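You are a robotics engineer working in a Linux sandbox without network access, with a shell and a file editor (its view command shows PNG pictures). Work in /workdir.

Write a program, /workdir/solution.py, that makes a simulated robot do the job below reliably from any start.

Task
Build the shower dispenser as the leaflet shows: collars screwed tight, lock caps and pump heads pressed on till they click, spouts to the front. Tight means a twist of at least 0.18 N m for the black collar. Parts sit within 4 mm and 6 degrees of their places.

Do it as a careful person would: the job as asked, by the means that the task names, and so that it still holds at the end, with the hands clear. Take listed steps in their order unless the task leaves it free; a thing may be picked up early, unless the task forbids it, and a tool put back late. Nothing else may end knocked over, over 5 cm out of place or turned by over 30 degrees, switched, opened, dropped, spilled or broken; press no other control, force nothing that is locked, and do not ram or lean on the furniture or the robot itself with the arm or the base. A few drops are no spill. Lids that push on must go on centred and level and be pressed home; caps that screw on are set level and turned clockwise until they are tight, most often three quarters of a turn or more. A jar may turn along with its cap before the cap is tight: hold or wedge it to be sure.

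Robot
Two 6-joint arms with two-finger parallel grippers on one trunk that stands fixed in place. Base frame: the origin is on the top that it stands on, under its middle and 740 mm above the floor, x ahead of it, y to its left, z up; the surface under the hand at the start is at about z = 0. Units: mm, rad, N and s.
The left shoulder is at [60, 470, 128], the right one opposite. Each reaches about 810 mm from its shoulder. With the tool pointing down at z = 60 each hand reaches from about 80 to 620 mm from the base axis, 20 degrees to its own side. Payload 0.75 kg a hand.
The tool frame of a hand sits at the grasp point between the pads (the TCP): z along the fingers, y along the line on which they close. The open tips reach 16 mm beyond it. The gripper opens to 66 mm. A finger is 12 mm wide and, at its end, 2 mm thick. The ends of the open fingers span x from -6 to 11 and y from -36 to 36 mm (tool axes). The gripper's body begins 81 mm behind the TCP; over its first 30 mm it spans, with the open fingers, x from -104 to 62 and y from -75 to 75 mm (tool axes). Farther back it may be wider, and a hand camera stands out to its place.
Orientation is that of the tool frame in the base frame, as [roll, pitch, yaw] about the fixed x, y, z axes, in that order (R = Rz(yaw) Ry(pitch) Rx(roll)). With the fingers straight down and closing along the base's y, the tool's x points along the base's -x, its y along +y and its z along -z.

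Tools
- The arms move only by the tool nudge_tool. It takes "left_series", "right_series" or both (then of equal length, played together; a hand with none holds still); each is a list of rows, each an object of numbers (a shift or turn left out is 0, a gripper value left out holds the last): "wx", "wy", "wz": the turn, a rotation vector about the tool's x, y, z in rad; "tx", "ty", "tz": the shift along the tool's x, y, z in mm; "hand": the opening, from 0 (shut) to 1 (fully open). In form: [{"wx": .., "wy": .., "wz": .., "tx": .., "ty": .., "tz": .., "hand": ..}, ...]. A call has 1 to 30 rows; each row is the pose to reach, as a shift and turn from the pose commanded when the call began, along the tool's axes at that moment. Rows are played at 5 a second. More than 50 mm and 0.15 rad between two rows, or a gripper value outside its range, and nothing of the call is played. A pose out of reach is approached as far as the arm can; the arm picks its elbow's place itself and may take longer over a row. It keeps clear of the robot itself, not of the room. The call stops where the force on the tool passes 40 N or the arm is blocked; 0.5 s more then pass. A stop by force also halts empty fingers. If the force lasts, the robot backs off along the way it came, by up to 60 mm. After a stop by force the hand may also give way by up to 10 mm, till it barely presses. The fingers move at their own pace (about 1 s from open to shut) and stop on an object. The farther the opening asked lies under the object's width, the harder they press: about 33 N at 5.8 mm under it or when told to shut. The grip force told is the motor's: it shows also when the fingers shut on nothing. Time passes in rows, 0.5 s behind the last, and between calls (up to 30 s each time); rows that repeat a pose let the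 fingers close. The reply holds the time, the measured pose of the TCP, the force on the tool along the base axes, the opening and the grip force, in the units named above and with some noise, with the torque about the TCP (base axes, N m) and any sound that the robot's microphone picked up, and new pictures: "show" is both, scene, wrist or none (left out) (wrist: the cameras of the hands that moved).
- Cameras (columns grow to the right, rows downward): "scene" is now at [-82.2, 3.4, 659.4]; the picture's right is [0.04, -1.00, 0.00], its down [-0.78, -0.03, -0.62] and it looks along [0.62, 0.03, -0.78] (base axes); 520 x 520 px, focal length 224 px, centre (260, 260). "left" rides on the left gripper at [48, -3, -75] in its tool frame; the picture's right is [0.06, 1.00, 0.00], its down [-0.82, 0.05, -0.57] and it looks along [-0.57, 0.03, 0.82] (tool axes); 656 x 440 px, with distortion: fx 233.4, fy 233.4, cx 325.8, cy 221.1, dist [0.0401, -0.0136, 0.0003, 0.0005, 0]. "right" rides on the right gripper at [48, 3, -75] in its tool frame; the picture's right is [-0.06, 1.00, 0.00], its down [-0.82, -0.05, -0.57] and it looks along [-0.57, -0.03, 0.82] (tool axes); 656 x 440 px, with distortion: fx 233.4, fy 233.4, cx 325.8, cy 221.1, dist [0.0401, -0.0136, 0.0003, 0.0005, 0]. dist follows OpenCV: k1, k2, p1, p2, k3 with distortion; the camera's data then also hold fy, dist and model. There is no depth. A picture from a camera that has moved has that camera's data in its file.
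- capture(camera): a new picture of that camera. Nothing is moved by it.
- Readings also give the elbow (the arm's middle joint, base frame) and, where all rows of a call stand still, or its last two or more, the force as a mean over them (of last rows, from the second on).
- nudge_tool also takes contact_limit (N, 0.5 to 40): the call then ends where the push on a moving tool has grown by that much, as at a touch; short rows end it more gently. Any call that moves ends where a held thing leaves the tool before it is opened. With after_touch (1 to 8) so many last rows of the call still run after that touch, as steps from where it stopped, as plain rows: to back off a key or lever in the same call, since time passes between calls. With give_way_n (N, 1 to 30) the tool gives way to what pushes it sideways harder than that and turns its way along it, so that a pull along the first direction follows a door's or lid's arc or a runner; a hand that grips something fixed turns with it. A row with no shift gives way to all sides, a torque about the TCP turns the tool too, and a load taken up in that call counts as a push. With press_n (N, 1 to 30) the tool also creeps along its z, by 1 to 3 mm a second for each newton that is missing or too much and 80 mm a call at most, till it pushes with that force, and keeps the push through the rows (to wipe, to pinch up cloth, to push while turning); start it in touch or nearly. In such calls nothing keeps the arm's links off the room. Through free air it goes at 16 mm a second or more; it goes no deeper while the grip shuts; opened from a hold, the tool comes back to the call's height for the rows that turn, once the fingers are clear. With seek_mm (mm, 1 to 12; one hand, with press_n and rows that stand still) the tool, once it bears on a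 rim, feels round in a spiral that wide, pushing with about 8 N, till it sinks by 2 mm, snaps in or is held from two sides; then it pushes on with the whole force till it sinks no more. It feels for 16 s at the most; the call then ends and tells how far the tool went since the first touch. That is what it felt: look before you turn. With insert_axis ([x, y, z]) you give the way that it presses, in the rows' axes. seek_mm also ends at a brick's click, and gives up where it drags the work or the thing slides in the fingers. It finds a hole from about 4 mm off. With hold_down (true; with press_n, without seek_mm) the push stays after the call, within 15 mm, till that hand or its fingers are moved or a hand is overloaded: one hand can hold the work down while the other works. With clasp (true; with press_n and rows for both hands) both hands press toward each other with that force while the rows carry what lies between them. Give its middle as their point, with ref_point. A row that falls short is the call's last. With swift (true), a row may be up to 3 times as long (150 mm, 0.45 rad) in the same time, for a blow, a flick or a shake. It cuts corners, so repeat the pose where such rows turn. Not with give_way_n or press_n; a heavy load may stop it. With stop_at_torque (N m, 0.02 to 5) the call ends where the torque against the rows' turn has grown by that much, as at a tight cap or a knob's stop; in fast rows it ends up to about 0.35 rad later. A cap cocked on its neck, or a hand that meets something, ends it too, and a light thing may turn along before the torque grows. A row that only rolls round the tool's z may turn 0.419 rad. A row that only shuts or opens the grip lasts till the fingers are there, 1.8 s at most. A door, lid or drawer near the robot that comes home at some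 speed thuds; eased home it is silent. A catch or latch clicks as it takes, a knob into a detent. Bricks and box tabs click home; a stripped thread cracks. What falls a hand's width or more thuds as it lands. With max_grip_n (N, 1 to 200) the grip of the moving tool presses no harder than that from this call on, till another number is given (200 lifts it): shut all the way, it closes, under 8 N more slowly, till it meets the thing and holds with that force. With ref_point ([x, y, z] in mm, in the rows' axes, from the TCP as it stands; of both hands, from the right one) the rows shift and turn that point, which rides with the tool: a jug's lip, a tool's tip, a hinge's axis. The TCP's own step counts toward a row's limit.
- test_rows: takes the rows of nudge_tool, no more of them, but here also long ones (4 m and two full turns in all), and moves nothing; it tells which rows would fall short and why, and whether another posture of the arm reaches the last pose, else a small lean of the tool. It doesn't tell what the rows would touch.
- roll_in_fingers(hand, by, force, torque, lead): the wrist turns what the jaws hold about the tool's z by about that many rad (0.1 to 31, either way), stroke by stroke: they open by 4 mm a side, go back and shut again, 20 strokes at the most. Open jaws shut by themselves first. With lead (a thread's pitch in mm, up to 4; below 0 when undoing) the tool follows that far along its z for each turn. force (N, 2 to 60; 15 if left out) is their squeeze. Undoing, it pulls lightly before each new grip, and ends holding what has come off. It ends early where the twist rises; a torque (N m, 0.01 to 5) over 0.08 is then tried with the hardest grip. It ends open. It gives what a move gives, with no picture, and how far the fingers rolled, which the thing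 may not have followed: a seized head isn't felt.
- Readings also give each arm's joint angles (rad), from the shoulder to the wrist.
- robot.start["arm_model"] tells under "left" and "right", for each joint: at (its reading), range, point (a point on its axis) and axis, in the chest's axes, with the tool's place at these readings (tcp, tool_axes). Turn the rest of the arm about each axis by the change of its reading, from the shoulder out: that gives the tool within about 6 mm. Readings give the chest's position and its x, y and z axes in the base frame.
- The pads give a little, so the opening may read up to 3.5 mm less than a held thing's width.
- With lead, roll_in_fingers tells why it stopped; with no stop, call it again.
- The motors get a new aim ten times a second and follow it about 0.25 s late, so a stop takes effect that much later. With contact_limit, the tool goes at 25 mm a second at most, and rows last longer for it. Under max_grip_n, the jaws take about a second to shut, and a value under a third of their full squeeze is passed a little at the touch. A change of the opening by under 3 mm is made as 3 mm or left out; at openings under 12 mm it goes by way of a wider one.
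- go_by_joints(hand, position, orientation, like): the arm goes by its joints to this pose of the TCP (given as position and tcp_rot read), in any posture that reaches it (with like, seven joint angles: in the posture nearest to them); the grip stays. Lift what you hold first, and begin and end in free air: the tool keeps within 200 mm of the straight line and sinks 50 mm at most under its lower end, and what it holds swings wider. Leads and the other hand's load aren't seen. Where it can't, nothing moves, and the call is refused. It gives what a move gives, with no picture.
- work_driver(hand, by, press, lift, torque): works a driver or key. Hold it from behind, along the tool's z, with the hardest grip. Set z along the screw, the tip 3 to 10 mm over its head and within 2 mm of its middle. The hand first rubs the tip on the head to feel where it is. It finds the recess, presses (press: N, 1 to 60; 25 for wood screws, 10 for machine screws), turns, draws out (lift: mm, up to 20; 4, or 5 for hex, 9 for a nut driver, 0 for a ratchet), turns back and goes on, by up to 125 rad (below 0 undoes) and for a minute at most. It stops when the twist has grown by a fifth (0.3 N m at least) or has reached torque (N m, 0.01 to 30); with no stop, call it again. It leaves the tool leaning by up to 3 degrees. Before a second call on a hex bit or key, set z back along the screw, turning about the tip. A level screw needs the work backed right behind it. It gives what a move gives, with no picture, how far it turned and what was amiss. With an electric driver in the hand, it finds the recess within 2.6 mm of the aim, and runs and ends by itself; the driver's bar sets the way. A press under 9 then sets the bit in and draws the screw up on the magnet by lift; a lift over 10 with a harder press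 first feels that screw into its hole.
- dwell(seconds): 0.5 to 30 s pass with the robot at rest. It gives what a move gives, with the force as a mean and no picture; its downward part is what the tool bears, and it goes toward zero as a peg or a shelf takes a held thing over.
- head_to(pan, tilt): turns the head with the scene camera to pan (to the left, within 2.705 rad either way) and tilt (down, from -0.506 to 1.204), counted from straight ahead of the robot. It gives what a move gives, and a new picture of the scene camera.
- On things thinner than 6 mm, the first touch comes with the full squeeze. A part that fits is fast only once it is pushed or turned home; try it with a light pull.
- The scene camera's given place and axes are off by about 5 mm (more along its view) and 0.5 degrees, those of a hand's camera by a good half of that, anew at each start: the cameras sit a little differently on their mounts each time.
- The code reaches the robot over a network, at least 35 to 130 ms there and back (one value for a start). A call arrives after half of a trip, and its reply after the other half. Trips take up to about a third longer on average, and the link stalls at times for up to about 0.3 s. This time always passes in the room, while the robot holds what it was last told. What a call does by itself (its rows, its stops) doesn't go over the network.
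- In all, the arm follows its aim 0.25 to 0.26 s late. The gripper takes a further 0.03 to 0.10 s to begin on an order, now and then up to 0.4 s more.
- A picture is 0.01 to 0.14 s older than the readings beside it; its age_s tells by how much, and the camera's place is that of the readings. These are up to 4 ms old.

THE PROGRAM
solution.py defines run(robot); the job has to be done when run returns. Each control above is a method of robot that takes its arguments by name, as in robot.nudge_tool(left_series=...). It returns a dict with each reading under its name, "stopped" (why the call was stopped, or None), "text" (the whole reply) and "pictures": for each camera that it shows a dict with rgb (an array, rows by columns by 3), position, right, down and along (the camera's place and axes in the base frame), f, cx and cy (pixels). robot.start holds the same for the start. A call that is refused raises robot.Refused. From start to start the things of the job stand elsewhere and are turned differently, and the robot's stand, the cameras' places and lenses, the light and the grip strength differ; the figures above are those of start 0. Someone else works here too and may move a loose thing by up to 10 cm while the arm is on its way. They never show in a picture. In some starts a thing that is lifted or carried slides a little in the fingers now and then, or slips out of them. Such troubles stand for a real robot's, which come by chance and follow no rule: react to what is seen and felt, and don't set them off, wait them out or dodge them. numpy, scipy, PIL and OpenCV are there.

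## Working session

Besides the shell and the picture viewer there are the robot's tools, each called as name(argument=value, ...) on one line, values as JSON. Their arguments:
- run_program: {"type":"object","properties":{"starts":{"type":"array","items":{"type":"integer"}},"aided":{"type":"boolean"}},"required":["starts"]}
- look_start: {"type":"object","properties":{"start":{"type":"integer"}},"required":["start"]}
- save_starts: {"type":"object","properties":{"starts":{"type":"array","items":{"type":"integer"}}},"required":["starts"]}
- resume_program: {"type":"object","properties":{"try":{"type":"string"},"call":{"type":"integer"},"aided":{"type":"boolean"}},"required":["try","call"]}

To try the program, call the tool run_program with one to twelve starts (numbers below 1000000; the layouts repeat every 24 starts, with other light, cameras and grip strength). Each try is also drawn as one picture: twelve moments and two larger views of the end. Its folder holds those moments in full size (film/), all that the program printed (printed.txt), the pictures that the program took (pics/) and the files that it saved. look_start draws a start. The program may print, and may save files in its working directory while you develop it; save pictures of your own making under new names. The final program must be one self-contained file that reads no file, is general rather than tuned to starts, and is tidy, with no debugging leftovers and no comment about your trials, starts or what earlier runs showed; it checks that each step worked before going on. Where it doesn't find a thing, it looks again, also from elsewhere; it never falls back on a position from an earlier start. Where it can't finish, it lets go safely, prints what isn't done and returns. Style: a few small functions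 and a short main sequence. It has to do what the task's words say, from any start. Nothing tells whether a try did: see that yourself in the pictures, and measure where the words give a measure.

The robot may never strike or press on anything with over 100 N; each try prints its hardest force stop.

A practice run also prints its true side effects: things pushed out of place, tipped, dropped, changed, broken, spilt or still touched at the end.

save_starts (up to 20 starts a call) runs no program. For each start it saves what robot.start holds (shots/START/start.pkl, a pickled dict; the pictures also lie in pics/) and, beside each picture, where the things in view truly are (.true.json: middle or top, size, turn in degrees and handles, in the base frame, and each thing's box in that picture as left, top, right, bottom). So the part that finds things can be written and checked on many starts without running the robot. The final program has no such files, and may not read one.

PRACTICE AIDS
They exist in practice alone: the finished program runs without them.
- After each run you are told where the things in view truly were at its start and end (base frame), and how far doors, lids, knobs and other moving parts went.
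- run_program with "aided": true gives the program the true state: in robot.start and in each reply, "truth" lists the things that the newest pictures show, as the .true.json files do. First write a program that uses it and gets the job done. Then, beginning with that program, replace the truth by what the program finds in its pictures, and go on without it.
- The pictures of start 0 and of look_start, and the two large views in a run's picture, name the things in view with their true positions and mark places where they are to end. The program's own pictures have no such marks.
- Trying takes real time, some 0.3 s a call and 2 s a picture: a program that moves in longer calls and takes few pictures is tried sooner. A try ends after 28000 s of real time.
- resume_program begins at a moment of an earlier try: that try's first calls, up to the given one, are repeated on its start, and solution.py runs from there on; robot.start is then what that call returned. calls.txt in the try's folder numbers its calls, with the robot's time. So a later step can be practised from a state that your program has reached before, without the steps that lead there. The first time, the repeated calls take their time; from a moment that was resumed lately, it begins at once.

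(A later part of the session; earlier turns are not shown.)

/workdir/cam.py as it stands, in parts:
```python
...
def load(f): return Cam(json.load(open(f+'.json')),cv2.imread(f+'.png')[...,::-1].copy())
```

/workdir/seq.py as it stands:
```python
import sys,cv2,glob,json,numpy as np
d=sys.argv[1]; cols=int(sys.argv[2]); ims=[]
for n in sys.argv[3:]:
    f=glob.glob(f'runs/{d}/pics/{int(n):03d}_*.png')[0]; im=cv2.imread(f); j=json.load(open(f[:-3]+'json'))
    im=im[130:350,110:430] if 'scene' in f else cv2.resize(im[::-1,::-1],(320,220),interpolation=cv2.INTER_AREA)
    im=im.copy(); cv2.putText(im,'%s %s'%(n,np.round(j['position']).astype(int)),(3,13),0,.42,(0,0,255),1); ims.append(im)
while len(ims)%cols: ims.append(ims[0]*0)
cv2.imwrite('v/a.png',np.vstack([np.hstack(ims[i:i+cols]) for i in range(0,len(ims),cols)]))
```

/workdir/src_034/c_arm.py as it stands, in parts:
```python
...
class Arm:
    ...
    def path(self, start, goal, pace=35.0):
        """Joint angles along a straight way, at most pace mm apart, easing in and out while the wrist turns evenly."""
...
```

View /workdir/v/a.png

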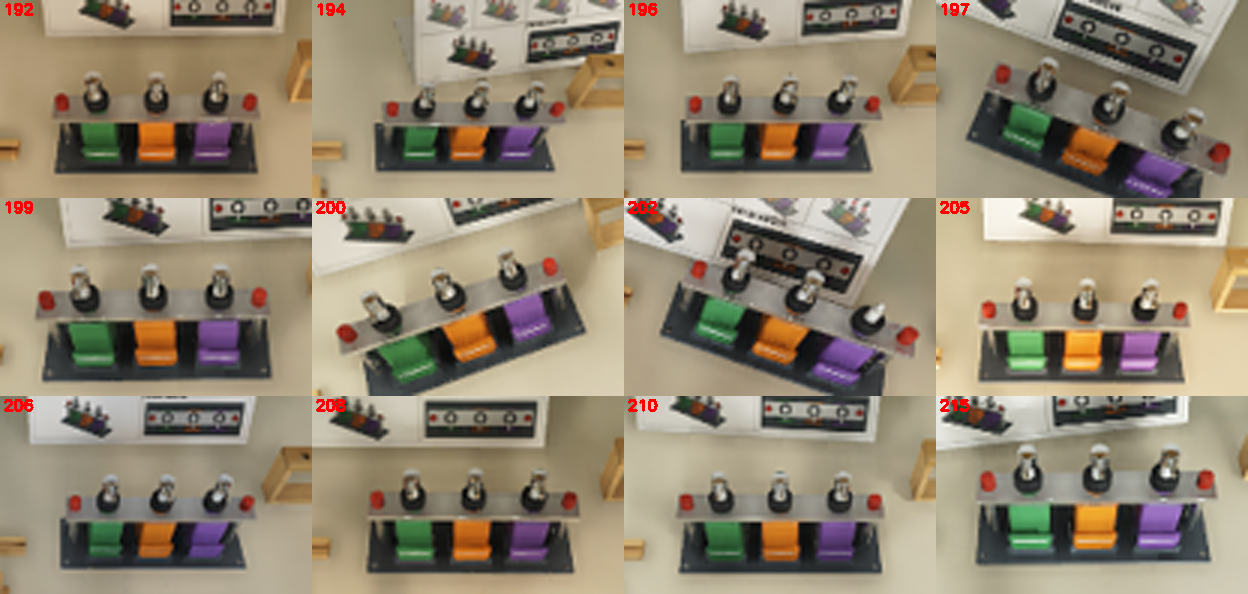

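```bash
cd /workdir && cat src/g_bench.py src/h_job.py
```

```text
# ---------------------------------------------------------------- the bench: what is where, and getting about

LAID_OUT = [*BOTTLES.values(), RACK, *[PUMP] * 3, LEAFLET, BAR, *PLATES.values(), *[CAP] * 2, *[COLLAR] * 3, *[HEAD] * 3]
PANS = (0.0, 0.4, -0.4)
BASE_VIEWS = ((0, 25, 150, 200), (40, 15, 110, 190), (-35, 40, 200, 190), (0, 5, 60, 185), (70, 20, 120, 185), (0, 45, 260, 230),
              (20, 35, 170, 210), (-20, 20, 110, 200))


class Bench:
    """The robot's two arms and all that it knows of the things before it."""

    def __init__(self, robot):
        self.robot, self.arms = robot, [Arm(robot, side) for side in ("left", "right")]
        self.built, self.fixed, self.loose = [], [], []
        self.stands, self.mistaken, self.dropped, self.surveys = {}, [], set(), 0

    def solids(self, without=None, sure=False):
        things = [thing for thing in self.built + self.fixed + [thing for thing in self.loose if thing.sure or not sure] if thing is not without]
        return ROBOT + [solid for thing in things for solid in thing.solids] + sum(self.stands.values(), [])

    def clear(self, arm, path):
        """Whether the hand and its load keep well away from everything along these joint angles."""
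        obstacles = self.solids(arm.load)
        points = dots(placed(arm.load.kind.solids, arm.held)) if arm.load else np.zeros((0, 3))
        return all(clearances(arm, arm.pose_at(joints, arm.errors), arm.width, obstacles, points).min() > 14 for joints in path)

    def hover(self, arm, tool):
        """The pose above a tool pose at which the hand has room to open fully."""
        poses = [arm.within_reach(raised(tool, rise)) for rise in HOVER + np.arange(0, 100, 15)]
        return next((pose for pose in poses if clearances(arm, pose, OPEN, self.solids()).min() > 6), poses[-1])

    def travel(self, arm, goal):
        """Goes up, across and down to the goal, no higher than it takes for the hand and its load to clear everything."""
        arm.regain()
        goal = arm.within_reach(goal)
        for height in max(arm.pose[2, 3], goal[2, 3]) + np.arange(0, 220, 15):
            start, end = (arm.within_reach(raised(pose, height - pose[2, 3])) for pose in (arm.pose, goal))
            across = arm.path(start, end)
            if self.clear(arm, across):
                up = arm.path(arm.pose, start, 20) if height > arm.pose[2, 3] + 1 else []
                down = arm.path(end, goal, 15) if height > goal[2, 3] + 1 else []
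                return arm.go(up + across + down)
        raise Trouble(f"no clear way for the {arm.side} arm")

    def watch(self, arm, judge):
        """Gives what the judge makes of the hand's view. Where that fails, the hand looks from either side and comes back."""
        here = arm.pose
        with suppress(Trouble):
            return judge(arm.look())
        for aside in (45, -45):
            ways = (arm.path(raised(here, rise), raised(here, rise) @ frame((0, aside, 0))) for rise in (15, 45, 75, 105))
            for way in itertools.islice((way for way in ways if self.clear(arm, way)), 1):
                way = arm.path(here, arm.pose_at(way[0], arm.errors), 15) + way
                arm.go(way)
                try:
                    with suppress(Trouble):
                        return judge(arm.look())
                finally:
                    arm.go(way[::-1] + [arm.joints_for(here)])
        return judge(arm.look())

    def park(self, but=None):
        """Takes the arms to the sides of the table, out of each other's way and out of the head's view."""
        for arm in self.arms:
            side = np.sign(arm.shoulder[1])
            rest = pointing(arm.shoulder + (260, 40 * side, 130), 0.15 * side)
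            if arm is not but and norm(gap(arm.pose, rest)[:3]) > 40:
                self.travel(arm, rest)

    def register(self, view):
        """The move that carries the built-up dispenser to where a hand's view shows it."""
        solids = [solid for thing in self.built for solid in thing.solids]
        hiders = [solid for thing in self.loose for solid in thing.solids]
        for scale in (1, 3):
            fit = Fit(view, solids, view.pose, scale * np.array([2, 2, 2, 0.008, 0.008, 0.008]), hiders)
            if fit.match > 0.58 - 0.06 * scale:
                return fit.move
        raise Trouble("the dispenser is not seen where it should be")

    def seat(self, view, part, host, offset):
        """Where a hand's view shows the held part's place, going by the host's outline close to it."""
        move = self.register(view)
        goal = move @ host.pose @ offset
        guides = [solid for thing in host.stack for solid in placed(thing.solids, move)]
        hiders = [solid for thing in self.built if thing not in host.stack for solid in placed(thing.solids, move)]
        fit = Fit(view, guides, goal, (1.5, 1.5, 0.2, 1e-4, 1e-4, 1e-4), part.solids + hiders, near=part.kind.solids[0].moved(goal))
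        if fit.match < 0.55 or fit.count < 25:
            return goal
        for thing in host.stack if host.kind is not BASE else ():
            thing.pose = inv(move) @ fit.move @ move @ thing.pose
        return fit.move @ goal

    def head_view(self):
        """The head's view of the table, each time from another side."""
        self.park()
        self.surveys += 1
        return View(self.robot.head_to(pan=PANS[self.surveys % len(PANS) - 1], tilt=1.0)["pictures"]["scene"])

    def find_base(self):
        for _ in PANS:
            match, pose = spot(self.head_view(), BASE, ROBOT)
            if match > 0.4:
                self.surveys -= 1
                self.fasten(Thing(BASE, upright(*pose[:2, 3], 0, yaw_of(pose))))
                return self.built[0]
        raise Trouble("the dispenser's base is not found")

    def survey(self):
        """Looks with the head for all things that no hand's camera has made sure of."""
        view, base = self.head_view(), self.built[0]
        fit = Fit(view, base.solids, base.pose, (5, 5, 8, 0.003, 0.003, 0.015), [s for t in self.built[1:] for s in t.solids])
        view.pose = inv(fit.move) @ view.pose
        self.loose = [thing for thing in self.loose if thing.sure]
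        self.fixed = [thing for thing in self.fixed if thing.sure or len(self.built) > 1]
        for kind in LAID_OUT:
            if sum(thing.kind is kind for thing in self.built + self.fixed + self.loose) < LAID_OUT.count(kind):
                pose = self.hanger() if kind is PUMP else spot(view, kind, self.solids() + self.mistaken, None, kind in self.dropped)[1]
                if pose is not None:
                    (self.fixed if kind in (RACK, LEAFLET) else self.loose).append(Thing(kind, pose))

    def hanger(self):
        """The place on the rack that no known pump accounts for."""
        known = [thing.pose for thing in self.loose + self.fixed] + [thing.source for thing in self.built[1:]]
        places = [rack.pose @ upright(0, y, PUMP.rest) for rack in self.fixed if rack.kind is RACK for y in HANGERS]
        return max(places, key=lambda place: min(norm(gap(place, pose)[:3]) for pose in known), default=None)

    def forget(self, part):
        """Drops a part that is not to be had where it was seen; if it was never held, the next few surveys pass that spot over."""
        if part.source is None:
            self.mistaken = [*self.mistaken[-2:], lathe((20, 0), (20, 20)).moved(part.pose)]
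        self.loose.remove(part)

    def fasten(self, part, host=None):
        """Counts a part as built in. All that is on one bottle shifts together."""
        part.stack = host.stack if host and host.kind is not BASE else []
        part.stack.append(part)
        self.built.append(part)
        self.loose = [thing for thing in self.loose if thing is not part]

    def calibrate(self, arm):
        """Learns the camera's place on the hand and the arm's offsets, from views of the base."""
        base, seen = self.built[0], []
        bearing = np.arctan2(*(base.pose[:3, 3] - arm.shoulder)[1::-1])
        self.park(but=arm)
        for swing, tilt, back, height in BASE_VIEWS:
            heading = bearing - np.sign(bearing) * np.radians(swing)
            point = apply(upright(*base.pose[:2, 3], 0, heading), (-back, 0, height))
            tool = arm.within_reach(pointing(point, heading, np.radians(tilt)))
            if len(seen) < 6 and strain(arm, tool) < np.inf and clearances(arm, tool, OPEN, self.solids()).min() > 25:
                self.travel(arm, tool)
                seen.append((arm.look().picture, arm.joints))
        arm.find_mount([picture for picture, _ in seen])
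        hiders = [solid for thing in self.loose for solid in thing.solids]
        for picture, joints in seen + seen:
            if not any(joints is sighting[0] for sighting in arm.sightings):
                view = arm.view(picture, joints)
                pivot = frame(arm.pose_at(joints, arm.errors)[:3, 3])
                fit = Fit(view, base.solids, pivot, np.repeat((5, 0.02) if arm.sightings else (8, 0.05), 3), hiders)
                if fit.match > 0.6:
                    arm.learn(joints, view, fit, pivot)
        if len(arm.sightings) < 3:
            raise Trouble(f"the {arm.side} hand's camera does not find the base")

    def locate(self, view, part):
        """Updates a loose part and its neighbours from a hand's view."""
        match, pose = spot(view, part.kind, self.solids(part), part.pose, part.kind in self.dropped)
        if match < part.kind.match:
            raise Missing(f"the {part.kind.name} is not where it was seen")
        part.pose, part.sure = pose, True
        for other in self.loose + self.fixed:
            if other is not part and norm(gap(other.pose, pose)[:2]) < 130:
                match, better = spot(view, other.kind, self.solids(other), other.pose)
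                if match > max(0.55, other.kind.match + 0.1):
                    other.pose, other.sure = better, True

    def look_over(self, part):
        """Takes a closer look at a loose part with the nearer hand."""
        arm = min(self.arms, key=lambda arm: norm(part.pose[:3, 3] - arm.shoulder))
        x, y, _ = part.pose[:3, 3] - arm.shoulder
        bearing = np.arctan2(y, x)
        point = apply(upright(*arm.shoulder[:2], 0, bearing), (max(np.hypot(x, y) - 25, 165), 0, dots(part.solids)[:, 2].max()))
        self.park(but=arm)
        self.travel(arm, self.hover(arm, pointing(point, bearing)))
        self.watch(arm, lambda view: self.locate(view, part))

    def free_spots(self, middle=(180, 0)):
        """Bare places around a point, by default one that both arms reach. The roomiest come first; the trunk gets a wide berth."""
        spots = grid(((-60, 120), (-140, 141)), 20) + (*middle, 5)
        room = np.min([solid.distance(spots) for solid in self.solids()], axis=0)
        ease = np.minimum(room, norm(spots, axis=1) - 110).clip(max=55)
        ranks = np.argsort((norm(spots - (*middle, 0), axis=1) / 25) ** 2 - ease)
        return [spots[i, :2] for i in ranks if room[i] > 38 and on_table(spots[i])][:20]


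# ---------------------------------------------------------------- handling parts

ATTEMPTS = 10
GAP = 4.5           # over a rim, at which a part is lined up
PAST = 1.8          # under a rim, at which a part has surely passed it
ASKEW = 0.075       # the most that a spout may be turned from the front
SCREWED = 6.0       # how far a collar sinks as it is screwed on
TIGHT = 300.0       # N mm at the roll joint, whose friction takes up to 80 of them


def ways_to(goal, part, spots):
    """How to hold a part and where to take it, the best first. A toppled bottle is stood up, or else laid closer."""
    if lean_of(part.pose) > 1:
        places = [upright(x, y) for x, y in spots[:4]] + [upright(x, y, 0, yaw) @ ON_ITS_SIDE for x, y in spots[:2] for yaw in (-1.6, 1.6)]
        return [(TOPPLED[part.kind], place) for place in places]
    grips = [part.kind] + HEAD_FETCHES * (part.kind is HEAD)
    return [(part.kind, goal), *((kind, upright(x, y)) for kind in grips for x, y in spots)]


def choose(bench, part, goal, tried):
    """A plan that takes a part to the goal, or else to a spot on the table from which the next grip can.

    Where there is none, the part may have been seen wrongly, and gets a closer look for the next attempt.
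    """
    for (kind, place), sure in itertools.product(ways_to(goal, part, bench.free_spots()), (False, True)):
        plan = best_plan(bench.arms, kind, part, place, bench.solids(part, sure), tried)
        if plan:
            return plan
    part.snags += 1
    bench.look_over(part)
    raise Trouble(f"no hand can get at the {part.kind.name}")


def take(bench, part, goal):
    """Looks at a part till its pose is sure, grips it in a way that suits the goal, and lifts it; gives the plan."""
    tried = part.tried
    for _ in range(6):
        plan, before = choose(bench, part, goal, tried), part.pose
        arm, kind = plan.arm, plan.kind
        part.tried = *tried, (arm, before @ plan.grip)
        bench.park(but=arm)
        bench.travel(arm, bench.hover(arm, before @ plan.grip))
        bench.watch(arm, lambda view: bench.locate(view, part))
        change, tool = gap(before, part.pose), part.pose @ plan.grip
        if (norm(change[:3]) < 8 and norm(change[3:]) < 0.15
                and crowding(arm, tool, kind.opening, bench.solids(part, sure=True)) < np.inf and arm.permits(tool)):
            break
    else:
        raise Trouble(f"the {kind.name} does not keep still")
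    reach_for(arm, kind, tool)
    arm.grip(0)
    if not kind.width - 4.5 < arm.width < kind.width + 2:
        raise Trouble(f"the fingers did not close on the {kind.name}")
    if kind.stand and part.pose[2, 3] > kind.rest / 2:
        bench.stands[kind] = placed(kind.stand, part.pose)
    part.source = part.pose
    arm.load, arm.held = part, inv(arm.pose) @ part.pose
    arm.held[1, 3] -= apply(arm.held, kind.tips)[1]
    arm.go(arm.plumb(arm.pose, kind.lift))
    if not in_hand(arm, arm.look(), bench.solids(part)):
        arm.follow(arm.plumb(arm.pose, -kind.lift), free=False)
        let_go(bench, arm, part)
        raise Trouble(f"the {kind.name} does not lie in the fingers as it should")
    return plan


def reach_for(arm, kind, tool):
    """From above a part, lowers the opened fingers around it."""
    above = raised(tool, kind.top - kind.tips[2] + 3)
    arm.grip(kind.opening)
    arm.go(arm.path(arm.pose, above, 10))
    arm.settle(above, (0, 0, 10), within=0.7, turn=0.02)
    arm.go(arm.plumb(above, tool[2, 3] - above[2, 3], 5))
    arm.settle(tool, (0, 0, 10), within=0.5, turn=0.02, tries=2)


def let_go(bench, arm, part):
    """Eases off, opens the fingers and rises clear of a part."""
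    arm.load, kind = None, part.kind
    arm.follow([arm.joints] * 2, free=False)
    arm.grip(max(kind.width, arm.width + 1) + 2 * kind.room)
    arm.go(arm.plumb(arm.pose, -arm.over(bench.hover(arm, arm.pose))))
    arm.regain()
    arm.grip(OPEN)


def in_hand(arm, view, hiders):
    """Updates the pose of the held part, which may have slid between the pads; tells whether the view shows it.

    A pump head's outline is too faint to tell its height and lean by, so these are left as the grip gave them.
    """
    part, across, axis = arm.load, arm.pose[:3, 1], arm.load.pose[:3, 2]
    pivot = frame(apply(arm.pose, (2, 0, 9)), Rotation.from_matrix(np.c_[np.cross(across, axis), across, axis]).as_rotvec())
    spin = 0.04 if part.kind.period and len(part.kind.headings) > 2 else 0.003
    spreads = np.array([(1.2, 0.25, 1.2, 0.003, 0.01, spin), (3, 0.25, 3, 0.003, 0.05, 2 * spin)])
    if part.kind is HEAD:
        spreads[:, 2:5] = 0.1, 0.001, 0.001
    near, far = (Fit(view, part.solids, pivot, spread, hiders, view.paint(part.kind)) for spread in spreads)
    fit = far if far.match > near.match + 0.08 else near
    if fit.match < min(0.35, part.kind.match - 0.08):
        return False
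    part.pose = fit.move @ part.pose
    arm.held = inv(arm.pose) @ part.pose
    return True


def line_up(bench, arm, host, offset, height, bias):
    """Brings the held part to a height over its place, going by the hand's view; gives the tool's pose at that place."""
    part = arm.load

    def place(view):
        in_hand(arm, view, [solid for thing in bench.built for solid in thing.solids])
        return bench.seat(view, part, host, offset) if host else offset

    for _ in range(4):
        goal = upright(*bias) @ bench.watch(arm, place)
        above = upright(*(-GAP * arm.arc(arm.held[:3, 3])[:2]), height) @ goal
        miss = gap(part.pose, above)
        arm.settle(above @ inv(arm.held), arm.held[:3, 3], within=0.4, turn=0.008)
        if norm(miss[:2]) < 1.2 and abs(miss[2]) < 3 and norm(miss[3:]) < 0.03:
            break
    return goal @ inv(arm.held)


def lower(arm, tool, rim, floor, radius):
    """Feels past a rim and sinks on toward a floor, both being heights over the tool pose; gives the height reached."""
    arm.sounds = ""
    free = arm.swirl(arm.over(tool) - rim + 5, radius) and arm.over(tool) < rim - PAST
    while free and arm.over(tool) > floor + 1.5 and "snap" not in arm.sounds:
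        heights = np.linspace(arm.over(tool), max(arm.over(tool) - 6, floor), 5)
        free = arm.follow([arm.joints_for(raised(tool, h)) for h in heights[1:]], 2 * (heights[-1] < 3), free=False)
        free = free and arm.over(tool) < heights[0] - 1
    return arm.over(tool)


def press(arm, tool):
    """Bears down harder and harder till the part clicks, or else slides up between the fingers."""
    start = arm.over(tool)
    for push in (6, 10, 13, 16, 19, 23):
        if "snap" not in arm.sounds and arm.over(tool) > -2.5 and push <= arm.load.kind.push:
            arm.follow([arm.joints_for(raised(tool, arm.over(tool) - 1))] * 3, push, free=False)
    if "snap" not in arm.sounds:
        arm.held = inv(arm.pose) @ raised(arm.load.pose, max(start - arm.over(tool) - 2, 0))


def aim_at_rim(bench, arm, host, offset, rim, error, nudge):
    """Lines the held part up over a rim, shifted by the nudge and by an error in height along the line of sight."""
    sight = (arm.pose @ arm.mount)[:3, 3] - arm.load.pose[:3, 3]
    bias = sight * error / sight[2] + apply(upright(0, 0, 0, np.arctan2(sight[1], sight[0])), (*nudge[:2], 0))
    return line_up(bench, arm, host, offset, rim + GAP, bias)


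def back_off(arm, tool, rim):
    arm.follow(arm.plumb(arm.pose, rim + GAP + 3 - arm.over(tool)), free=False)
    arm.regain()


def pass_rim(bench, arm, host, offset, rim, floor):
    """Lowers the held part past a rim; tells whether it got down to the floor, both being heights over its place.

    Where it catches, it is lifted and tried again in another way. The camera judges distance worst, so a touch
    that comes too early or too late shifts the next try along the line of sight.
    """
    kind, error = arm.load.kind, 0.0
    for nudge in NUDGES:
        tool = aim_at_rim(bench, arm, host, offset, rim, error, nudge)
        left = lower(arm, tool, rim, floor, nudge[2])
        if kind.push and left < rim - PAST:
            press(arm, tool)
        if "snap" in arm.sounds if kind.push else left < max(floor, 0) + kind.slack:
            return True
        if 1.5 < abs(left - rim) < 6:
            error += left - rim
        back_off(arm, tool, rim)
    return False


def pass_stem(bench, arm, host, offset, rim, floor):
    """Like pass_rim, for a pump head, which is first set down beside the stem's middle to feel how high that is.

    As a vain push may tilt the head in the fingers unseen, it gets no try after one.
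    """
    tool = aim_at_rim(bench, arm, host, offset, rim, 0, (0, 4))
    error = lower(arm, tool, rim, floor, 0) - rim
    level = tool[2, 3] + error
    for nudge in STEM_NUDGES:
        back_off(arm, tool, rim)
        tool = aim_at_rim(bench, arm, host, offset, rim, np.clip(error, -6, 6), nudge)
        tool[2, 3] = level
        left = lower(arm, tool, rim, floor, nudge[2])
        if left < rim - PAST:
            press(arm, tool)
            break
        level += max(left - rim, 0)
    if "snap" not in arm.sounds:
        back_off(arm, tool, rim)
    return "snap" in arm.sounds


def keep_straight(bench, arm, goal):
    """Pulls the pump head in the fingers off again if it has clicked on with its spout askew."""
    arm.follow([arm.joints] * 2, free=False)
    view, head = arm.look(), arm.load
    with suppress(Trouble):
        goal = bench.register(view) @ goal
    if in_hand(arm, view, bench.solids(head)) and abs(yaw_of(inv(goal) @ head.pose)) > ASKEW:
        arm.follow(arm.plumb(arm.pose, head.kind.lift), -8, free=False)
        arm.regain()
        raise Trouble("a spout does not point to the front")


def put(bench, arm, host, offset):
    """Sets the held part into its place at an offset from the host, or with no host back into its stand, and lets go."""
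    part, kind = arm.load, arm.load.kind
    stages = kind.stages if host else ((0, kind.stages[0][1]),)
    bench.travel(arm, raised(host.pose @ offset if host else offset, kind.lift) @ inv(arm.held))
    for (x, rim), floor in zip(stages, [*(rim + GAP for _, rim in stages[1:]), kind.floor]):
        if not (pass_stem if kind is HEAD else pass_rim)(bench, arm, host, offset @ upright(x, 0), rim, floor):
            arm.go(arm.plumb(arm.pose, stages[0][1] - rim + 5))
            raise Trouble(f"the {kind.name} does not go into its place")
    if kind is HEAD:
        keep_straight(bench, arm, host.pose @ offset)
    part.pose = host.pose @ offset if host else offset
    let_go(bench, arm, part)


def set_down(bench, arm, pose):
    """Stands the held part on the table and lets go."""
    part = arm.load
    bench.travel(arm, raised(pose, 14) @ inv(arm.held))
    lower(arm, line_up(bench, arm, None, pose, 4 + GAP, np.zeros(3)), 4, -2, 0)
    part.pose = pose
    let_go(bench, arm, part)


def inspect(bench, arm, part, seated=True):
    """Checks and updates the pose of a part on the dispenser by the hand's view; gives the move to where it shows.

    A seated part has to show upright and at its proper height.
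    """
    kind = part.kind
    spread = 1, 1, *((0.05, 1e-4, 1e-4) if seated else (3.2, 0.01, 0.01)), 0.04 if kind.period else 1e-4

    def check(view):
        move = bench.register(view)
        view.pose, view.hiders = inv(move) @ view.pose, placed(view.hiders, inv(move))
        fit = Fit(view, part.solids, part.pose, spread, bench.solids(part), view.paint(kind))
        if fit.match < 0.33 or fit.fill < 0.3:
            raise Trouble(f"the {kind.name} is not seen in its place")
        part.pose = fit.move @ part.pose
        return move

    return bench.watch(arm, check)


def turn_down(arm, tool):
    """Turns the collar between the fingers clockwise, stroke by stroke, till it resists; gives the angle that it took.

    The hand bears on it lightly and sinks with it, but no lower than the tool pose.
    """
    turned = 0.0

    def roll_to(angle, bearing):
        joints = arm.joints_for(raised(tool, max(arm.over(tool), 0) - bearing))
        rolls = np.linspace(arm.joints[5], angle, 2 + int(abs(angle - arm.joints[5]) / 0.11))[1:]
        if not arm.follow([np.r_[joints[:5], roll] for roll in rolls], 3 * bearing, free=False):
            raise Trouble(f"the {arm.side} hand was stopped while turning a collar")
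        return STIFFNESS[5] * (arm.aim[5] - arm.joints[5])

    for _ in range(6):
        arm.grip(COLLAR.opening)
        roll_to(-2.3, False)
        arm.grip(0)
        torque = 0.0
        while arm.joints[5] < 2.3 and arm.width > COLLAR.width - 2.5:
            before = arm.joints[5]
            torque = roll_to(before + (0.22 if torque < 0.6 * TIGHT else 0.1), True)
            turned += arm.joints[5] - before
            if torque > TIGHT:
                return turned
    raise Trouble("a collar does not get tight")


def screw(bench, collar, level):
    """Screws a collar that sits on its neck tight, which brings it down to the level."""
    plan = best_plan(bench.arms, replace(COLLAR, tilts=(0,), stages=((0, 8),)), collar, collar.pose, bench.solids(collar))
    if plan is None:
        raise Trouble("no hand can turn a collar")
    arm = plan.arm
    bench.park(but=arm)
    bench.travel(arm, bench.hover(arm, raised(collar.pose @ plan.grip, 15)))
    tool = inspect(bench, arm, collar, seated=False) @ upright(*collar.pose[:3, 3], yaw_of(collar.pose)) @ plan.grip
    reach_for(arm, COLLAR, tool)
    turn_down(arm, raised(tool, level - collar.pose[2, 3]))
    let_go(bench, arm, collar)
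    collar.pose = upright(*collar.pose[:2, 3], level)
    inspect(bench, arm, collar, seated=False)
    if collar.pose[2, 3] > level + 3:
        raise Trouble("a collar sticks before it is down")
    collar.pose = upright(*collar.pose[:2, 3], level)
    inspect(bench, arm, collar)
    bottle, pump, _ = collar.stack
    bottle.pose[:2, 3] = pump.pose[:2, 3] = collar.pose[:2, 3]
    inspect(bench, arm, pump)


def put_back(bench, arm):
    """Takes the held part back. One that came out of a narrow slot, or misses its stand, goes onto the table nearby."""
    part, source = arm.load, arm.load.source

    def effort(place):
        tool = place @ inv(arm.held)
        return strain(arm, tool) + crowding(arm, tool, part.kind.opening, bench.solids(part))

    if part.kind in (PUMP, BAR):
        with suppress(Trouble):
            return put(bench, arm, None, source)
    nearby = [upright(x, y, 0, yaw_of(source)) for x, y in bench.free_spots(source[:2, 3]) if part.kind.rest]
    set_down(bench, arm, min(nearby, key=effort, default=source))


def recover(bench, part):
    """After a mishap, puts back what a hand still holds, and brings the hands clear."""
    for arm in bench.arms:
        if arm.load and arm.width < part.kind.width - 6:
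            arm.load = None
            bench.dropped.add(part.kind)
            fell_back = norm(gap(part.source, part.pose)[:2]) < 10
            part.pose = part.source if fell_back else upright(*part.pose[:2, 3], 0, yaw_of(part.pose))
        if arm.load:
            put_back(bench, arm)
        if arm.width < OPEN - 3:
            let_go(bench, arm, part)
        arm.regain()


def move_part(bench, part, host, offset):
    """Takes a part to its place, or else to a spot on the way there; tells which it was."""
    goal = host.pose @ offset
    plan = take(bench, part, goal)
    if plan.goal is not goal:
        set_down(bench, plan.arm, plan.goal @ plan.spin)
        return False
    put(bench, plan.arm, host, offset @ plan.spin)
    inspect(bench, plan.arm, part, seated=part.kind is not COLLAR)
    return True


def install(bench, kind, host, offset):
    """Puts a part of the kind in its place at an offset from the host, trying anew after a mishap."""
    goal, trouble, bench.mistaken = host.pose @ offset, f"the {kind.name} is not found", []
    for _ in range(ATTEMPTS):
        parts = [thing for thing in bench.loose if thing.kind is kind]
        if not parts:
            bench.survey()
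            continue
        part = min(parts, key=lambda thing: (thing.snags, norm(gap(thing.pose, goal)[:2])))
        try:
            if move_part(bench, part, host, offset):
                bench.fasten(part, host)
                return part
        except Missing as mishap:
            trouble = mishap
            bench.forget(part)
            bench.survey()
        except Trouble as mishap:
            trouble = mishap
            recover(bench, part)
    raise Trouble(trouble)


def tighten(bench, collar, level):
    """Screws a collar tight, trying anew after a mishap."""
    for _ in range(3):
        try:
            return screw(bench, collar, level)
        except Trouble as mishap:
            trouble = mishap
            recover(bench, collar)
    raise Trouble(f"a collar is not tight: {trouble}")


def build(bench):
    base = bench.find_base()
    bench.survey()
    for arm in reversed(bench.arms):
        bench.calibrate(arm)
    bottles = [install(bench, BOTTLES[colour], base, upright(0, y, 6)) for colour, y in reversed(POCKETS.items())]
    for colour, y in POCKETS.items():
        install(bench, PLATES[colour], base, upright(-34.4, y, 6))
    install(bench, BAR, base, upright(0, 0, 87.7))
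    for y in POSTS:
        install(bench, CAP, base, upright(0, y, 95.7))
    pumps = [install(bench, PUMP, bottle, upright(0, 0, 106)) for bottle in reversed(bottles)]
    for pump in pumps:
        tighten(bench, install(bench, COLLAR, pump, upright(0, 0, -6)), pump.pose[2, 3] - 6 - SCREWED)
    for pump in pumps:
        install(bench, HEAD, pump, upright(0, 0, 24, yaw_of(base.pose) - yaw_of(pump.pose)))


def run(robot):
    bench = Bench(robot)
    try:
        build(bench)
    except (Trouble, robot.Refused) as mishap:
        left = Counter(LAID_OUT) - Counter([RACK, LEAFLET, *(thing.kind for thing in bench.built)])
        print(f"Not done: {mishap}. Still to be fitted:", ", ".join(f"{count} x {kind.name}" for kind, count in left.items()) or "nothing")
    try:
        for part in [arm.load for arm in bench.arms if arm.load]:
            recover(bench, part)
        bench.park()
    except (Trouble, robot.Refused) as mishap:
        print(f"The hands are not parked: {mishap}.")
```

```bash
cd /workdir && ls runs/034_start202/pics | grep png | sort -n | tail -n 45 | tr '\n' ' '; echo; ls runs/034_start202/pics | grep scene.png | sort -n| tr '\n' ' '; python3 - <<'E'
import glob,json,numpy as np,os
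fs=sorted(glob.glob('runs/034_start202/pics/*.json'),key=lambda f:int(os.path.basename(f).split('_')[0]))
for f in fs[-45:]:
    j=json.load(open(f)); print(os.path.basename(f),np.round(j['position']), np.round(j['along'],2))
E
python3 - <<'E'
import cv2,glob,os,numpy as np
fs=sorted(glob.glob('/workdir/runs/034_start202/pics/*scene.png'),key=lambda f:int(os.path.basename(f).split('_')[0]))
ims=[cv2.resize(cv2.imread(f)[110:400,60:500],None,fx=1.6,fy=1.6) for f in ([fs[1]]+fs[-3:])]
cv2.imwrite('/workdir/v/b.png',np.vstack([np.hstack(ims[:2]),np.hstack(ims[2:])]))
E
```

```text
1041_right.png 1044_right.png 1049_right.png 1056_right.png 1060_right.png 1067_right.png 1072_right.png 1076_right.png 1086_right.png 1089_right.png 1094_right.png 1101_right.png 1105_right.png 1110_right.png 1112_right.png 1125_right.png 1130_right.png 1143_left.png 1145_left.png 1148_left.png 1151_left.png 1154_scene.png 1163_right.png 1165_right.png 1168_right.png 1170_right.png 1173_scene.png 1176_right.png 1178_right.png 1181_right.png 1194_right.png 1196_right.png 1199_right.png 1201_right.png 1204_scene.png 1214_right.png 1216_right.png 1224_right.png 1226_right.png 1232_right.png 1234_right.png 1238_right.png 1240_right.png 1244_right.png 1246_right.png 
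000_scene.png 007_scene.png 008_scene.png 1028_scene.png 1154_scene.png 1173_scene.png 1204_scene.png 1041_right.json [  76. -253.  103.] [ 0.74  0.16 -0.65]
1044_right.json [272. -30. 240.] [ 0.75  0.16 -0.64]
1049_right.json [272. -34. 233.] [ 0.76  0.15 -0.64]
1056_right.json [273. -32. 237.] [ 0.75  0.15 -0.64]
1060_right.json [271. -30. 234.] [ 0.75  0.15 -0.64]
1067_right.json [270. -29. 221.] [ 0.74  0.15 -0.66]
1072_right.json [270. -29. 264.] [ 0.73  0.14 -0.66]
1076_right.json [ 180. -428.  140.] [ 0.48  0.29 -0.83]
1086_right.json [ 182. -423.  112.] [ 0.52  0.24 -0.82]
1089_right.json [ 287. -102.  246.] [ 0.61  0.05 -0.79]
1094_right.json [ 286. -110.  244.] [ 0.61  0.09 -0.78]
1101_right.json [ 287. -107.  248.] [ 0.61  0.08 -0.79]
1105_right.json [ 285. -105.  241.] [ 0.61  0.08 -0.79]
1110_right.json [ 286. -103.  245.] [ 0.61  0.08 -0.79]
1112_right.json [ 285. -105.  241.] [ 0.61  0.09 -0.79]
1125_right.json [ 285. -106.  228.] [ 0.6   0.1  -0.79]
1130_right.json [ 285. -106.  276.] [ 0.61  0.09 -0.79]
1143_left.json [112. 360. 140.] [ 0.3  -0.5  -0.81]
1145_left.json [151. 380. 157.] [ 0.3  -0.5  -0.81]
1148_left.json [ 73. 335. 156.] [ 0.3  -0.51 -0.8 ]
1151_left.json [112. 358. 140.] [ 0.3  -0.51 -0.81]
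1154_scene.json [-94. -28. 652.] [ 0.5  -0.21 -0.84]
1163_right.json [ 133. -389.  140.] [ 0.48  0.32 -0.81]
1165_right.json [ 105. -354.  154.] [ 0.49  0.33 -0.8 ]
1168_right.json [ 163. -420.  154.] [ 0.48  0.32 -0.82]
1170_right.json [ 133. -390.  140.] [ 0.49  0.32 -0.81]
1173_scene.json [-88.  -0. 652.] [ 0.54  0.   -0.84]
1176_right.json [ 108. -368.  139.] [ 0.37  0.45 -0.81]
1178_right.json [  71. -344.  153.] [ 0.38  0.46 -0.81]
1181_right.json [ 145. -392.  156.] [ 0.37  0.44 -0.82]
1194_right.json [ 114. -375.  138.] [ 0.4   0.4  -0.82]
1196_right.json [  80. -349.  151.] [ 0.4   0.41 -0.82]
1199_right.json [ 150. -404.  153.] [ 0.4   0.4  -0.83]
1201_right.json [ 114. -375.  140.] [ 0.4   0.4  -0.82]
1204_scene.json [-94.  28. 652.] [ 0.5   0.21 -0.84]
1214_right.json [  32. -381.  150.] [ 0.08  0.4  -0.91]
1216_right.json [ -13. -380.  164.] [ 0.08  0.42 -0.91]
1224_right.json [  32. -380.  152.] [ 0.08  0.4  -0.91]
1226_right.json [ -13. -379.  168.] [ 0.08  0.41 -0.91]
1232_right.json [  32. -360.  156.] [ 0.1   0.2  -0.97]
1234_right.json [ -15. -361.  169.] [ 0.1   0.21 -0.97]
1238_right.json [  32. -380.  150.] [ 0.09  0.4  -0.91]
1240_right.json [  -0. -380.  161.] [ 0.12  0.42 -0.9 ]
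1244_right.json [  31. -362.  156.] [ 0.1   0.21 -0.97]
1246_right.json [ -17. -363.  171.] [ 0.1   0.23 -0.97]
```

View /workdir/v/b.png

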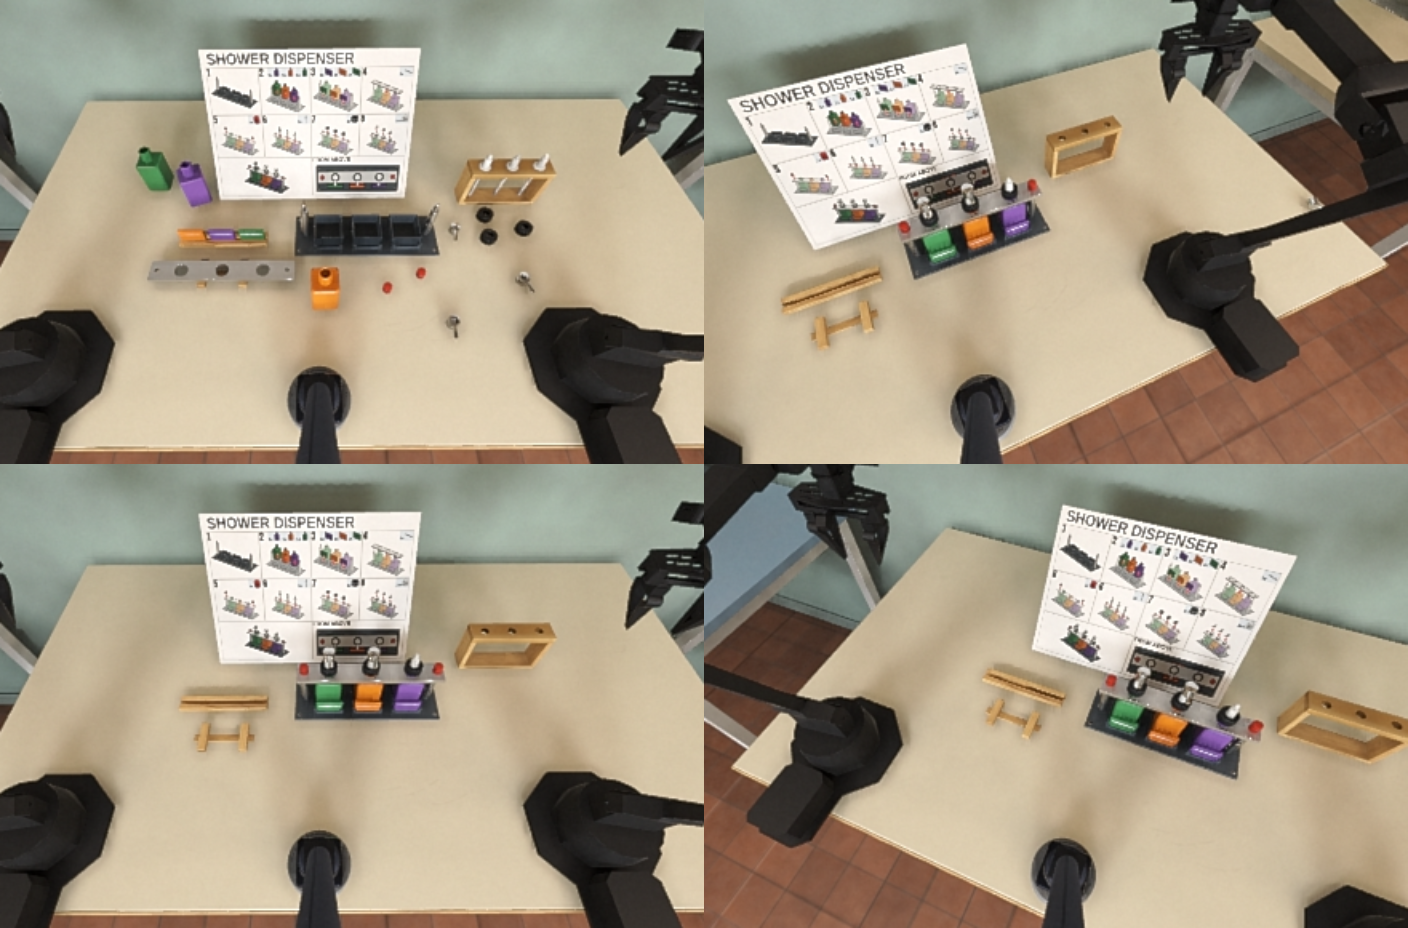

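```bash
cd /workdir && python3 - <<'E'
import glob,json,numpy as np,os
fs=sorted(glob.glob('runs/034_start202/pics/*.json'),key=lambda f:int(os.path.basename(f).split('_')[0]))
for f in fs:
    n=int(os.path.basename(f).split('_')[0])
    if 985<=n<=1045:
        j=json.load(open(f)); print(os.path.basename(f),np.round(j['position']), np.round(j['along'],2))
j=json.load(open('runs/034_start202/pics/1154_scene.json'))
u,v=(1312-704)/1.6+60,202/1.6+110
print(j)
d=np.array(j['along'])+np.array(j['right'])*(u-260)/j['f']+np.array(j['down'])*(v-260)/j['f']
p=np.array(j['position']); print(p+d*(10-p[2])/d[2])
E
python3 seq.py 034_start202 4 $(ls runs/034_start202/pics | grep png | cut -d_ -f1 | sort -n | awk '$1>=993 && $1<=1041' | head -20)
```

```text
993_right.json [ 292. -148.  236.] [ 0.52 -0.36 -0.78]
994_right.json [ 292. -148.  237.] [ 0.52 -0.36 -0.78]
995_right.json [ 292. -148.  237.] [ 0.52 -0.36 -0.78]
997_right.json [ 331. -278.  146.] [-0.04 -0.24 -0.97]
1006_right.json [ 329. -277.  120.] [-0.03 -0.25 -0.97]
1017_right.json [ 284. -184.  158.] [-0.15 -0.07 -0.99]
1019_right.json [ 305. -225.  233.] [-0.15 -0.07 -0.99]
1022_right.json [ 264. -144.  175.] [-0.15 -0.07 -0.99]
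1024_right.json [ 284. -185.  158.] [-0.15 -0.07 -0.99]
1028_scene.json [-94.  28. 652.] [ 0.5   0.21 -0.84]
1031_right.json [  76. -258.  128.] [ 0.74  0.19 -0.64]
1041_right.json [  76. -253.  103.] [ 0.74  0.16 -0.65]
1044_right.json [272. -30. 240.] [ 0.75  0.16 -0.64]
{'position': [-94.0, -27.7, 651.7], 'right': [-0.3875, -0.9219, 0.0], 'down': [-0.7762, 0.3263, -0.5394], 'along': [0.4972, -0.209, -0.8421], 'f': 225.8, 'cx': 260.0, 'cy': 260.0, 'age_s': 0.042}
[ 126.56069488 -826.98275192   10.        ]
```

View /workdir/v/a.png

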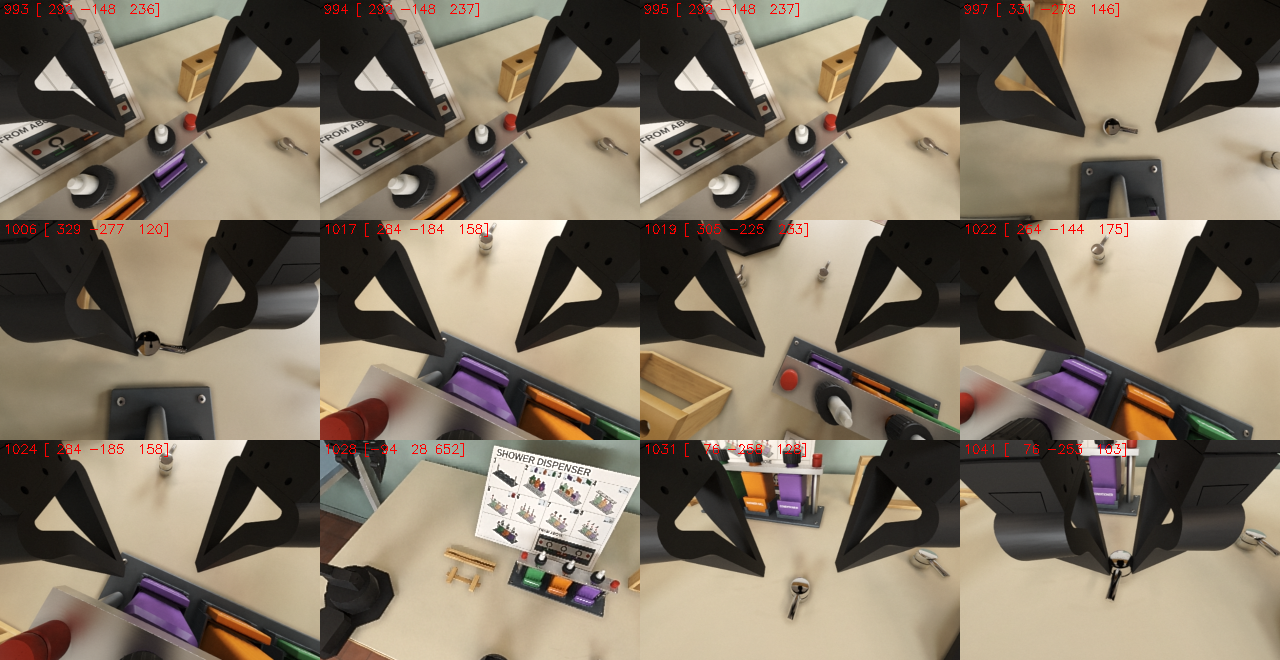

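```bash
cd /workdir; grep -n -B2 -A8 "HEAD_FETCHES =" src/d_parts.py; grep -n -A14 "^HEAD =" src/d_parts.py; grep -n -A32 "^class Kind" src/d_parts.py; grep -n -A22 "def grip" src/c_arm.py; grep -n -A45 "def follow" src/c_arm.py; sed -n 935,975p runs/034_start202/calls.txt | tr '\n' ';'; ls x*.py; cat x7.py | head -60
```

```text
106-            stages=((0, 8.8),), push=16)
107-# Grips that only serve to fetch a pump head from a cramped spot: along its spout, or at a slant that swings the spout aside.
108:HEAD_FETCHES = [replace(HEAD, tips=(-11.1, 0, 5), width=42.8, headings=(75, 90, 105, 255, 270, 285), tilts=(-24, -12, 0)),
109-                replace(HEAD, tips=(-3, 0, 5), room=22, tilts=(-24, -12, 0), headings=[h for h in range(0, 360, 15) if abs(h % 180 - 90) > 20])]
103:HEAD = Kind("pump head", [lathe((10.4, 0), (10.4, 19)), lathe((10.35, 9), (10.35, 20.3), (9, 21)),
104-                          lathe((3.7, 10), (3.7, 32.5)).moved(frame((0, 0, 14.5), (0, -np.pi / 2, 0)))], (-0.45, 0.02, 0), 2 * np.pi,
105-            match=0.36, tries=TURNS, tips=(0, 0, 5), width=20.6, headings=(0, 18, -18, 180, 162, -162), tilts=(-12, 0, 12), rises=(0, 4),
106-            stages=((0, 8.8),), push=16)
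107-# Grips that only serve to fetch a pump head from a cramped spot: along its spout, or at a slant that swings the spout aside.
108-HEAD_FETCHES = [replace(HEAD, tips=(-11.1, 0, 5), width=42.8, headings=(75, 90, 105, 255, 270, 285), tilts=(-24, -12, 0)),
109-                replace(HEAD, tips=(-3, 0, 5), room=22, tilts=(-24, -12, 0), headings=[h for h in range(0, 360, 15) if abs(h % 180 - 90) > 20])]
11:class Kind:
12-    """A shape, with its origin in the middle of the face that it stands on, and how it is found and handled."""
13-    name: str
14-    solids: list                    # the first is its main body
15-    tone: tuple                     # against the table, as logarithms: brightness, red over green, blue over green
16-    period: float = 0.0             # the least turn after which it looks the same; 0 if it is round
17-    shade: float = 0.35             # how much its brightness counts
18-    bare: float = 1.0               # how much of the table around it is bare
19-    match: float = 0.5              # the least share of its outline that shows from close by
20-    rest: float = 0.0               # how high its origin lies where it is laid out
21-    stand: tuple = ()               # the solids that it lies on there
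22-    tries: tuple = ((0, 0, 0),)     # x, y and yaw, from a rough pose, at which its outline is tried
23-    tips: tuple = (0, 0, 4)         # where the fingers take it: between them, and at the height of their tips
24-    width: float = 0.0              # across the grip
25-    room: float = 6.0               # between it and each open finger
26-    headings: tuple = tuple(range(0, 360, 15))      # of its grips, in degrees
27-    tilts: tuple = (-12, 0, 12, 24, 35)
28-    rises: tuple = (0,)             # of the fingertips over their usual height
29-    stages: tuple = ()              # x and z, from its place, at which it passes a rim on the way in
30-    floor: float = -2.0             # the height over its place that it is lowered to
31-    slack: float = 3.5              # how far short of that it may be let go
32-    push: float = 0.0               # the most that it is pressed home with, if it has to click
33-
34-    @property
35-    def opening(self):
36-        return self.width + 2 * self.room
37-
38-    @property
39-    def lift(self):
40-        return self.stages[0][1] + 10
41-
42-    @property
43-    def top(self):
237:    def grip(self, opening):
238-        self.play([self.aim], opening)
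239-
240-    def view(self, picture, joints):
241-        tool = self.pose_at(joints, self.errors)
242-        fingers = [Solid(points) for piece in (FINGER, KNUCKLE) for points in both_fingers(piece, self.width)]
243-        return View(picture, tool @ self.mount, placed(fingers, tool))
244-
245-    def look(self):
246-        self.play([self.aim], show="wrist")
247-        return self.view(self.reply["pictures"][self.side], self.joints)
248-
249-    def find_mount(self, pictures):
250-        """Fixes the camera's place on the hand from the open fingers' edges in these pictures."""
251-        lines = [Solid(lines=both_fingers(line, self.width)) for line in FINGER_LINES]
252-        drawn = MOUNTS[self.side]
253-        fits = [Fit(View(picture, drawn), lines, drawn, (4, 4, 4, 0.003, 0.003, 0.003)) for picture in pictures]
254-        step = np.median([fit.step for fit in fits if fit.match > 0.6] or [np.zeros(6)], axis=0)
255-        self.mount = drawn @ inv(frame(step[:3], step[3:]))
256-
257-    def learn(self, joints, view, fit, pivot):
258-        """Refines the joint offsets with a view, taken at these joints, in which the base was fitted about the pivot."""
259-        noise = fit.covariance + np.diag(np.array([0.6, 0.6, 0.6, 0.003, 0.003, 0.003]) ** 2)
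155:    def follow(self, path, push=0.0, free=True, **options):
156-        """Goes through joint angles, bearing down with the push (N). In free air the lag's trim is learnt."""
157-        last, aims, self.way = self.joints, [], np.zeros(6)
158-        for joints in path:
159-            self.way = np.clip(self.way + (joints - last) / 0.0015, -1, 1)
160-            aims.append(joints + self.lag(joints, self.way) - push * self.chain(joints)[1][2] / STIFFNESS)
161-            last = joints
162-        done = self.play(aims, **options)
163-        if done and free and not self.lost:
164-            driven = np.array([self.way == 1, self.way == -1])
165-            self.trim += driven * (0.4 * np.clip(last - self.joints, -0.005, 0.005) - 0.25 * self.trim)
166-        return done
167-
168-    def path(self, start, goal, pace=35.0):
169-        """Joint angles along a straight way, at most pace mm apart, easing in and out while the wrist turns evenly."""
170-        ends = np.array([self.joints_for(start), self.joints_for(goal)])
171-        length = max(norm(gap(start, goal)[:3]) / pace, np.abs(ends[1] - ends[0]).max() / 0.13)
172-        path = []
173-        for time in np.linspace(0, 1, int(1.5 * length) + 4)[1:]:
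174-            share = time * time * (3 - 2 * time)
175-            pose = self.pose_at((1 - share, share) @ ends, self.errors)
176-            point = (1 - share) * start[:3, 3] + share * goal[:3, 3]
177-            swings = [np.arctan2(*(p - self.shoulder)[1::-1]) for p in (pose[:3, 3], point)]
178-            path.append(self.joints_for(self.within_reach(shifted(pose, np.r_[point - pose[:3, 3], 0, 0, swings[1] - swings[0]]))))
179-        return path
180-
181-    def plumb(self, start, rise, pace=8.0):
182-        """Joint angles along a way straight up or down."""
183-        times = np.linspace(0, 1, int(1.5 * abs(rise) / pace) + 3)[1:]
184-        return [self.joints_for(self.within_reach(raised(start, rise * t * t * (3 - 2 * t)))) for t in times]
185-
186-    def rates(self, point):
187-        """How a point of the tool shifts, and the tool turns, with each joint."""
188-        pose, rates = self.chain(self.joints + self.errors[:6])
189-        return np.vstack([rates[:3] + np.cross(rates[3:].T, pose[:3, :3] @ point).T, rates[3:]])
190-
191-    def arc(self, point):
192-        """How the shoulder alone moves a point of the tool, for each mm that it sinks."""
193-        rate = self.rates(point)[:3, 1]
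194-        return rate / -rate[2]
195-
196-    def swirl(self, depth, radius):
197-        """Lowers the hand by the shoulder alone, as the jerks of the other heavy joints would throw it sideways.
198-
199-        Meanwhile the wrist swings the load round in a spiral that grows to the radius, so that it slips off a rim.
200-        """
935 1688.2 s nudge_tool;936 1691.5 s nudge_tool;937 1693.3 s nudge_tool;938 1694.6 s nudge_tool;939 1696.6 s nudge_tool;940 1697.8 s nudge_tool;941 1698.9 s nudge_tool;942 1700.4 s nudge_tool;943 1702.0 s nudge_tool;944 1702.8 s nudge_tool;945 1708.3 s nudge_tool;946 1709.3 s nudge_tool;947 1710.5 s nudge_tool;948 1713.1 s nudge_tool;949 1713.9 s go_by_joints;950 1715.0 s nudge_tool;951 1751.6 s nudge_tool;952 1758.2 s nudge_tool;953 1763.8 s nudge_tool;954 1764.5 s nudge_tool;955 1769.4 s nudge_tool;956 1770.2 s nudge_tool;957 1775.6 s nudge_tool;958 1777.8 s nudge_tool;959 1778.6 s nudge_tool;960 1782.5 s nudge_tool;961 1783.3 s nudge_tool;962 1792.0 s nudge_tool;963 1798.5 s nudge_tool;964 1800.1 s nudge_tool;965 1801.4 s head_to;966 1816.2 s nudge_tool;967 1819.1 s nudge_tool;968 1819.9 s nudge_tool;969 1823.7 s nudge_tool;970 1825.5 s nudge_tool;971 1826.6 s nudge_tool;972 1827.8 s nudge_tool;973 1829.8 s nudge_tool;974 1831.0 s nudge_tool;975 1832.1 s nudge_tool;x1.py
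x2.py
x3.py
x4.py
x5.py
x6.py
x7.py
x_body.py
x_feel.py
# fault injection: the first carry of each kind is broken off over its place
_put, _DONE = put, set()
def put(bench, arm, host, offset):
    part = arm.load
    if host is None or part.kind in _DONE or part.kind in (BOTTLES["green"], BOTTLES["orange"]):
        return _put(bench, arm, host, offset)
    _DONE.add(part.kind)
    bench.travel(arm, raised(host.pose @ offset, part.kind.lift) @ inv(arm.held))
    arm.aim, arm.lost = arm.joints, True
    raise Trouble("injected")
```

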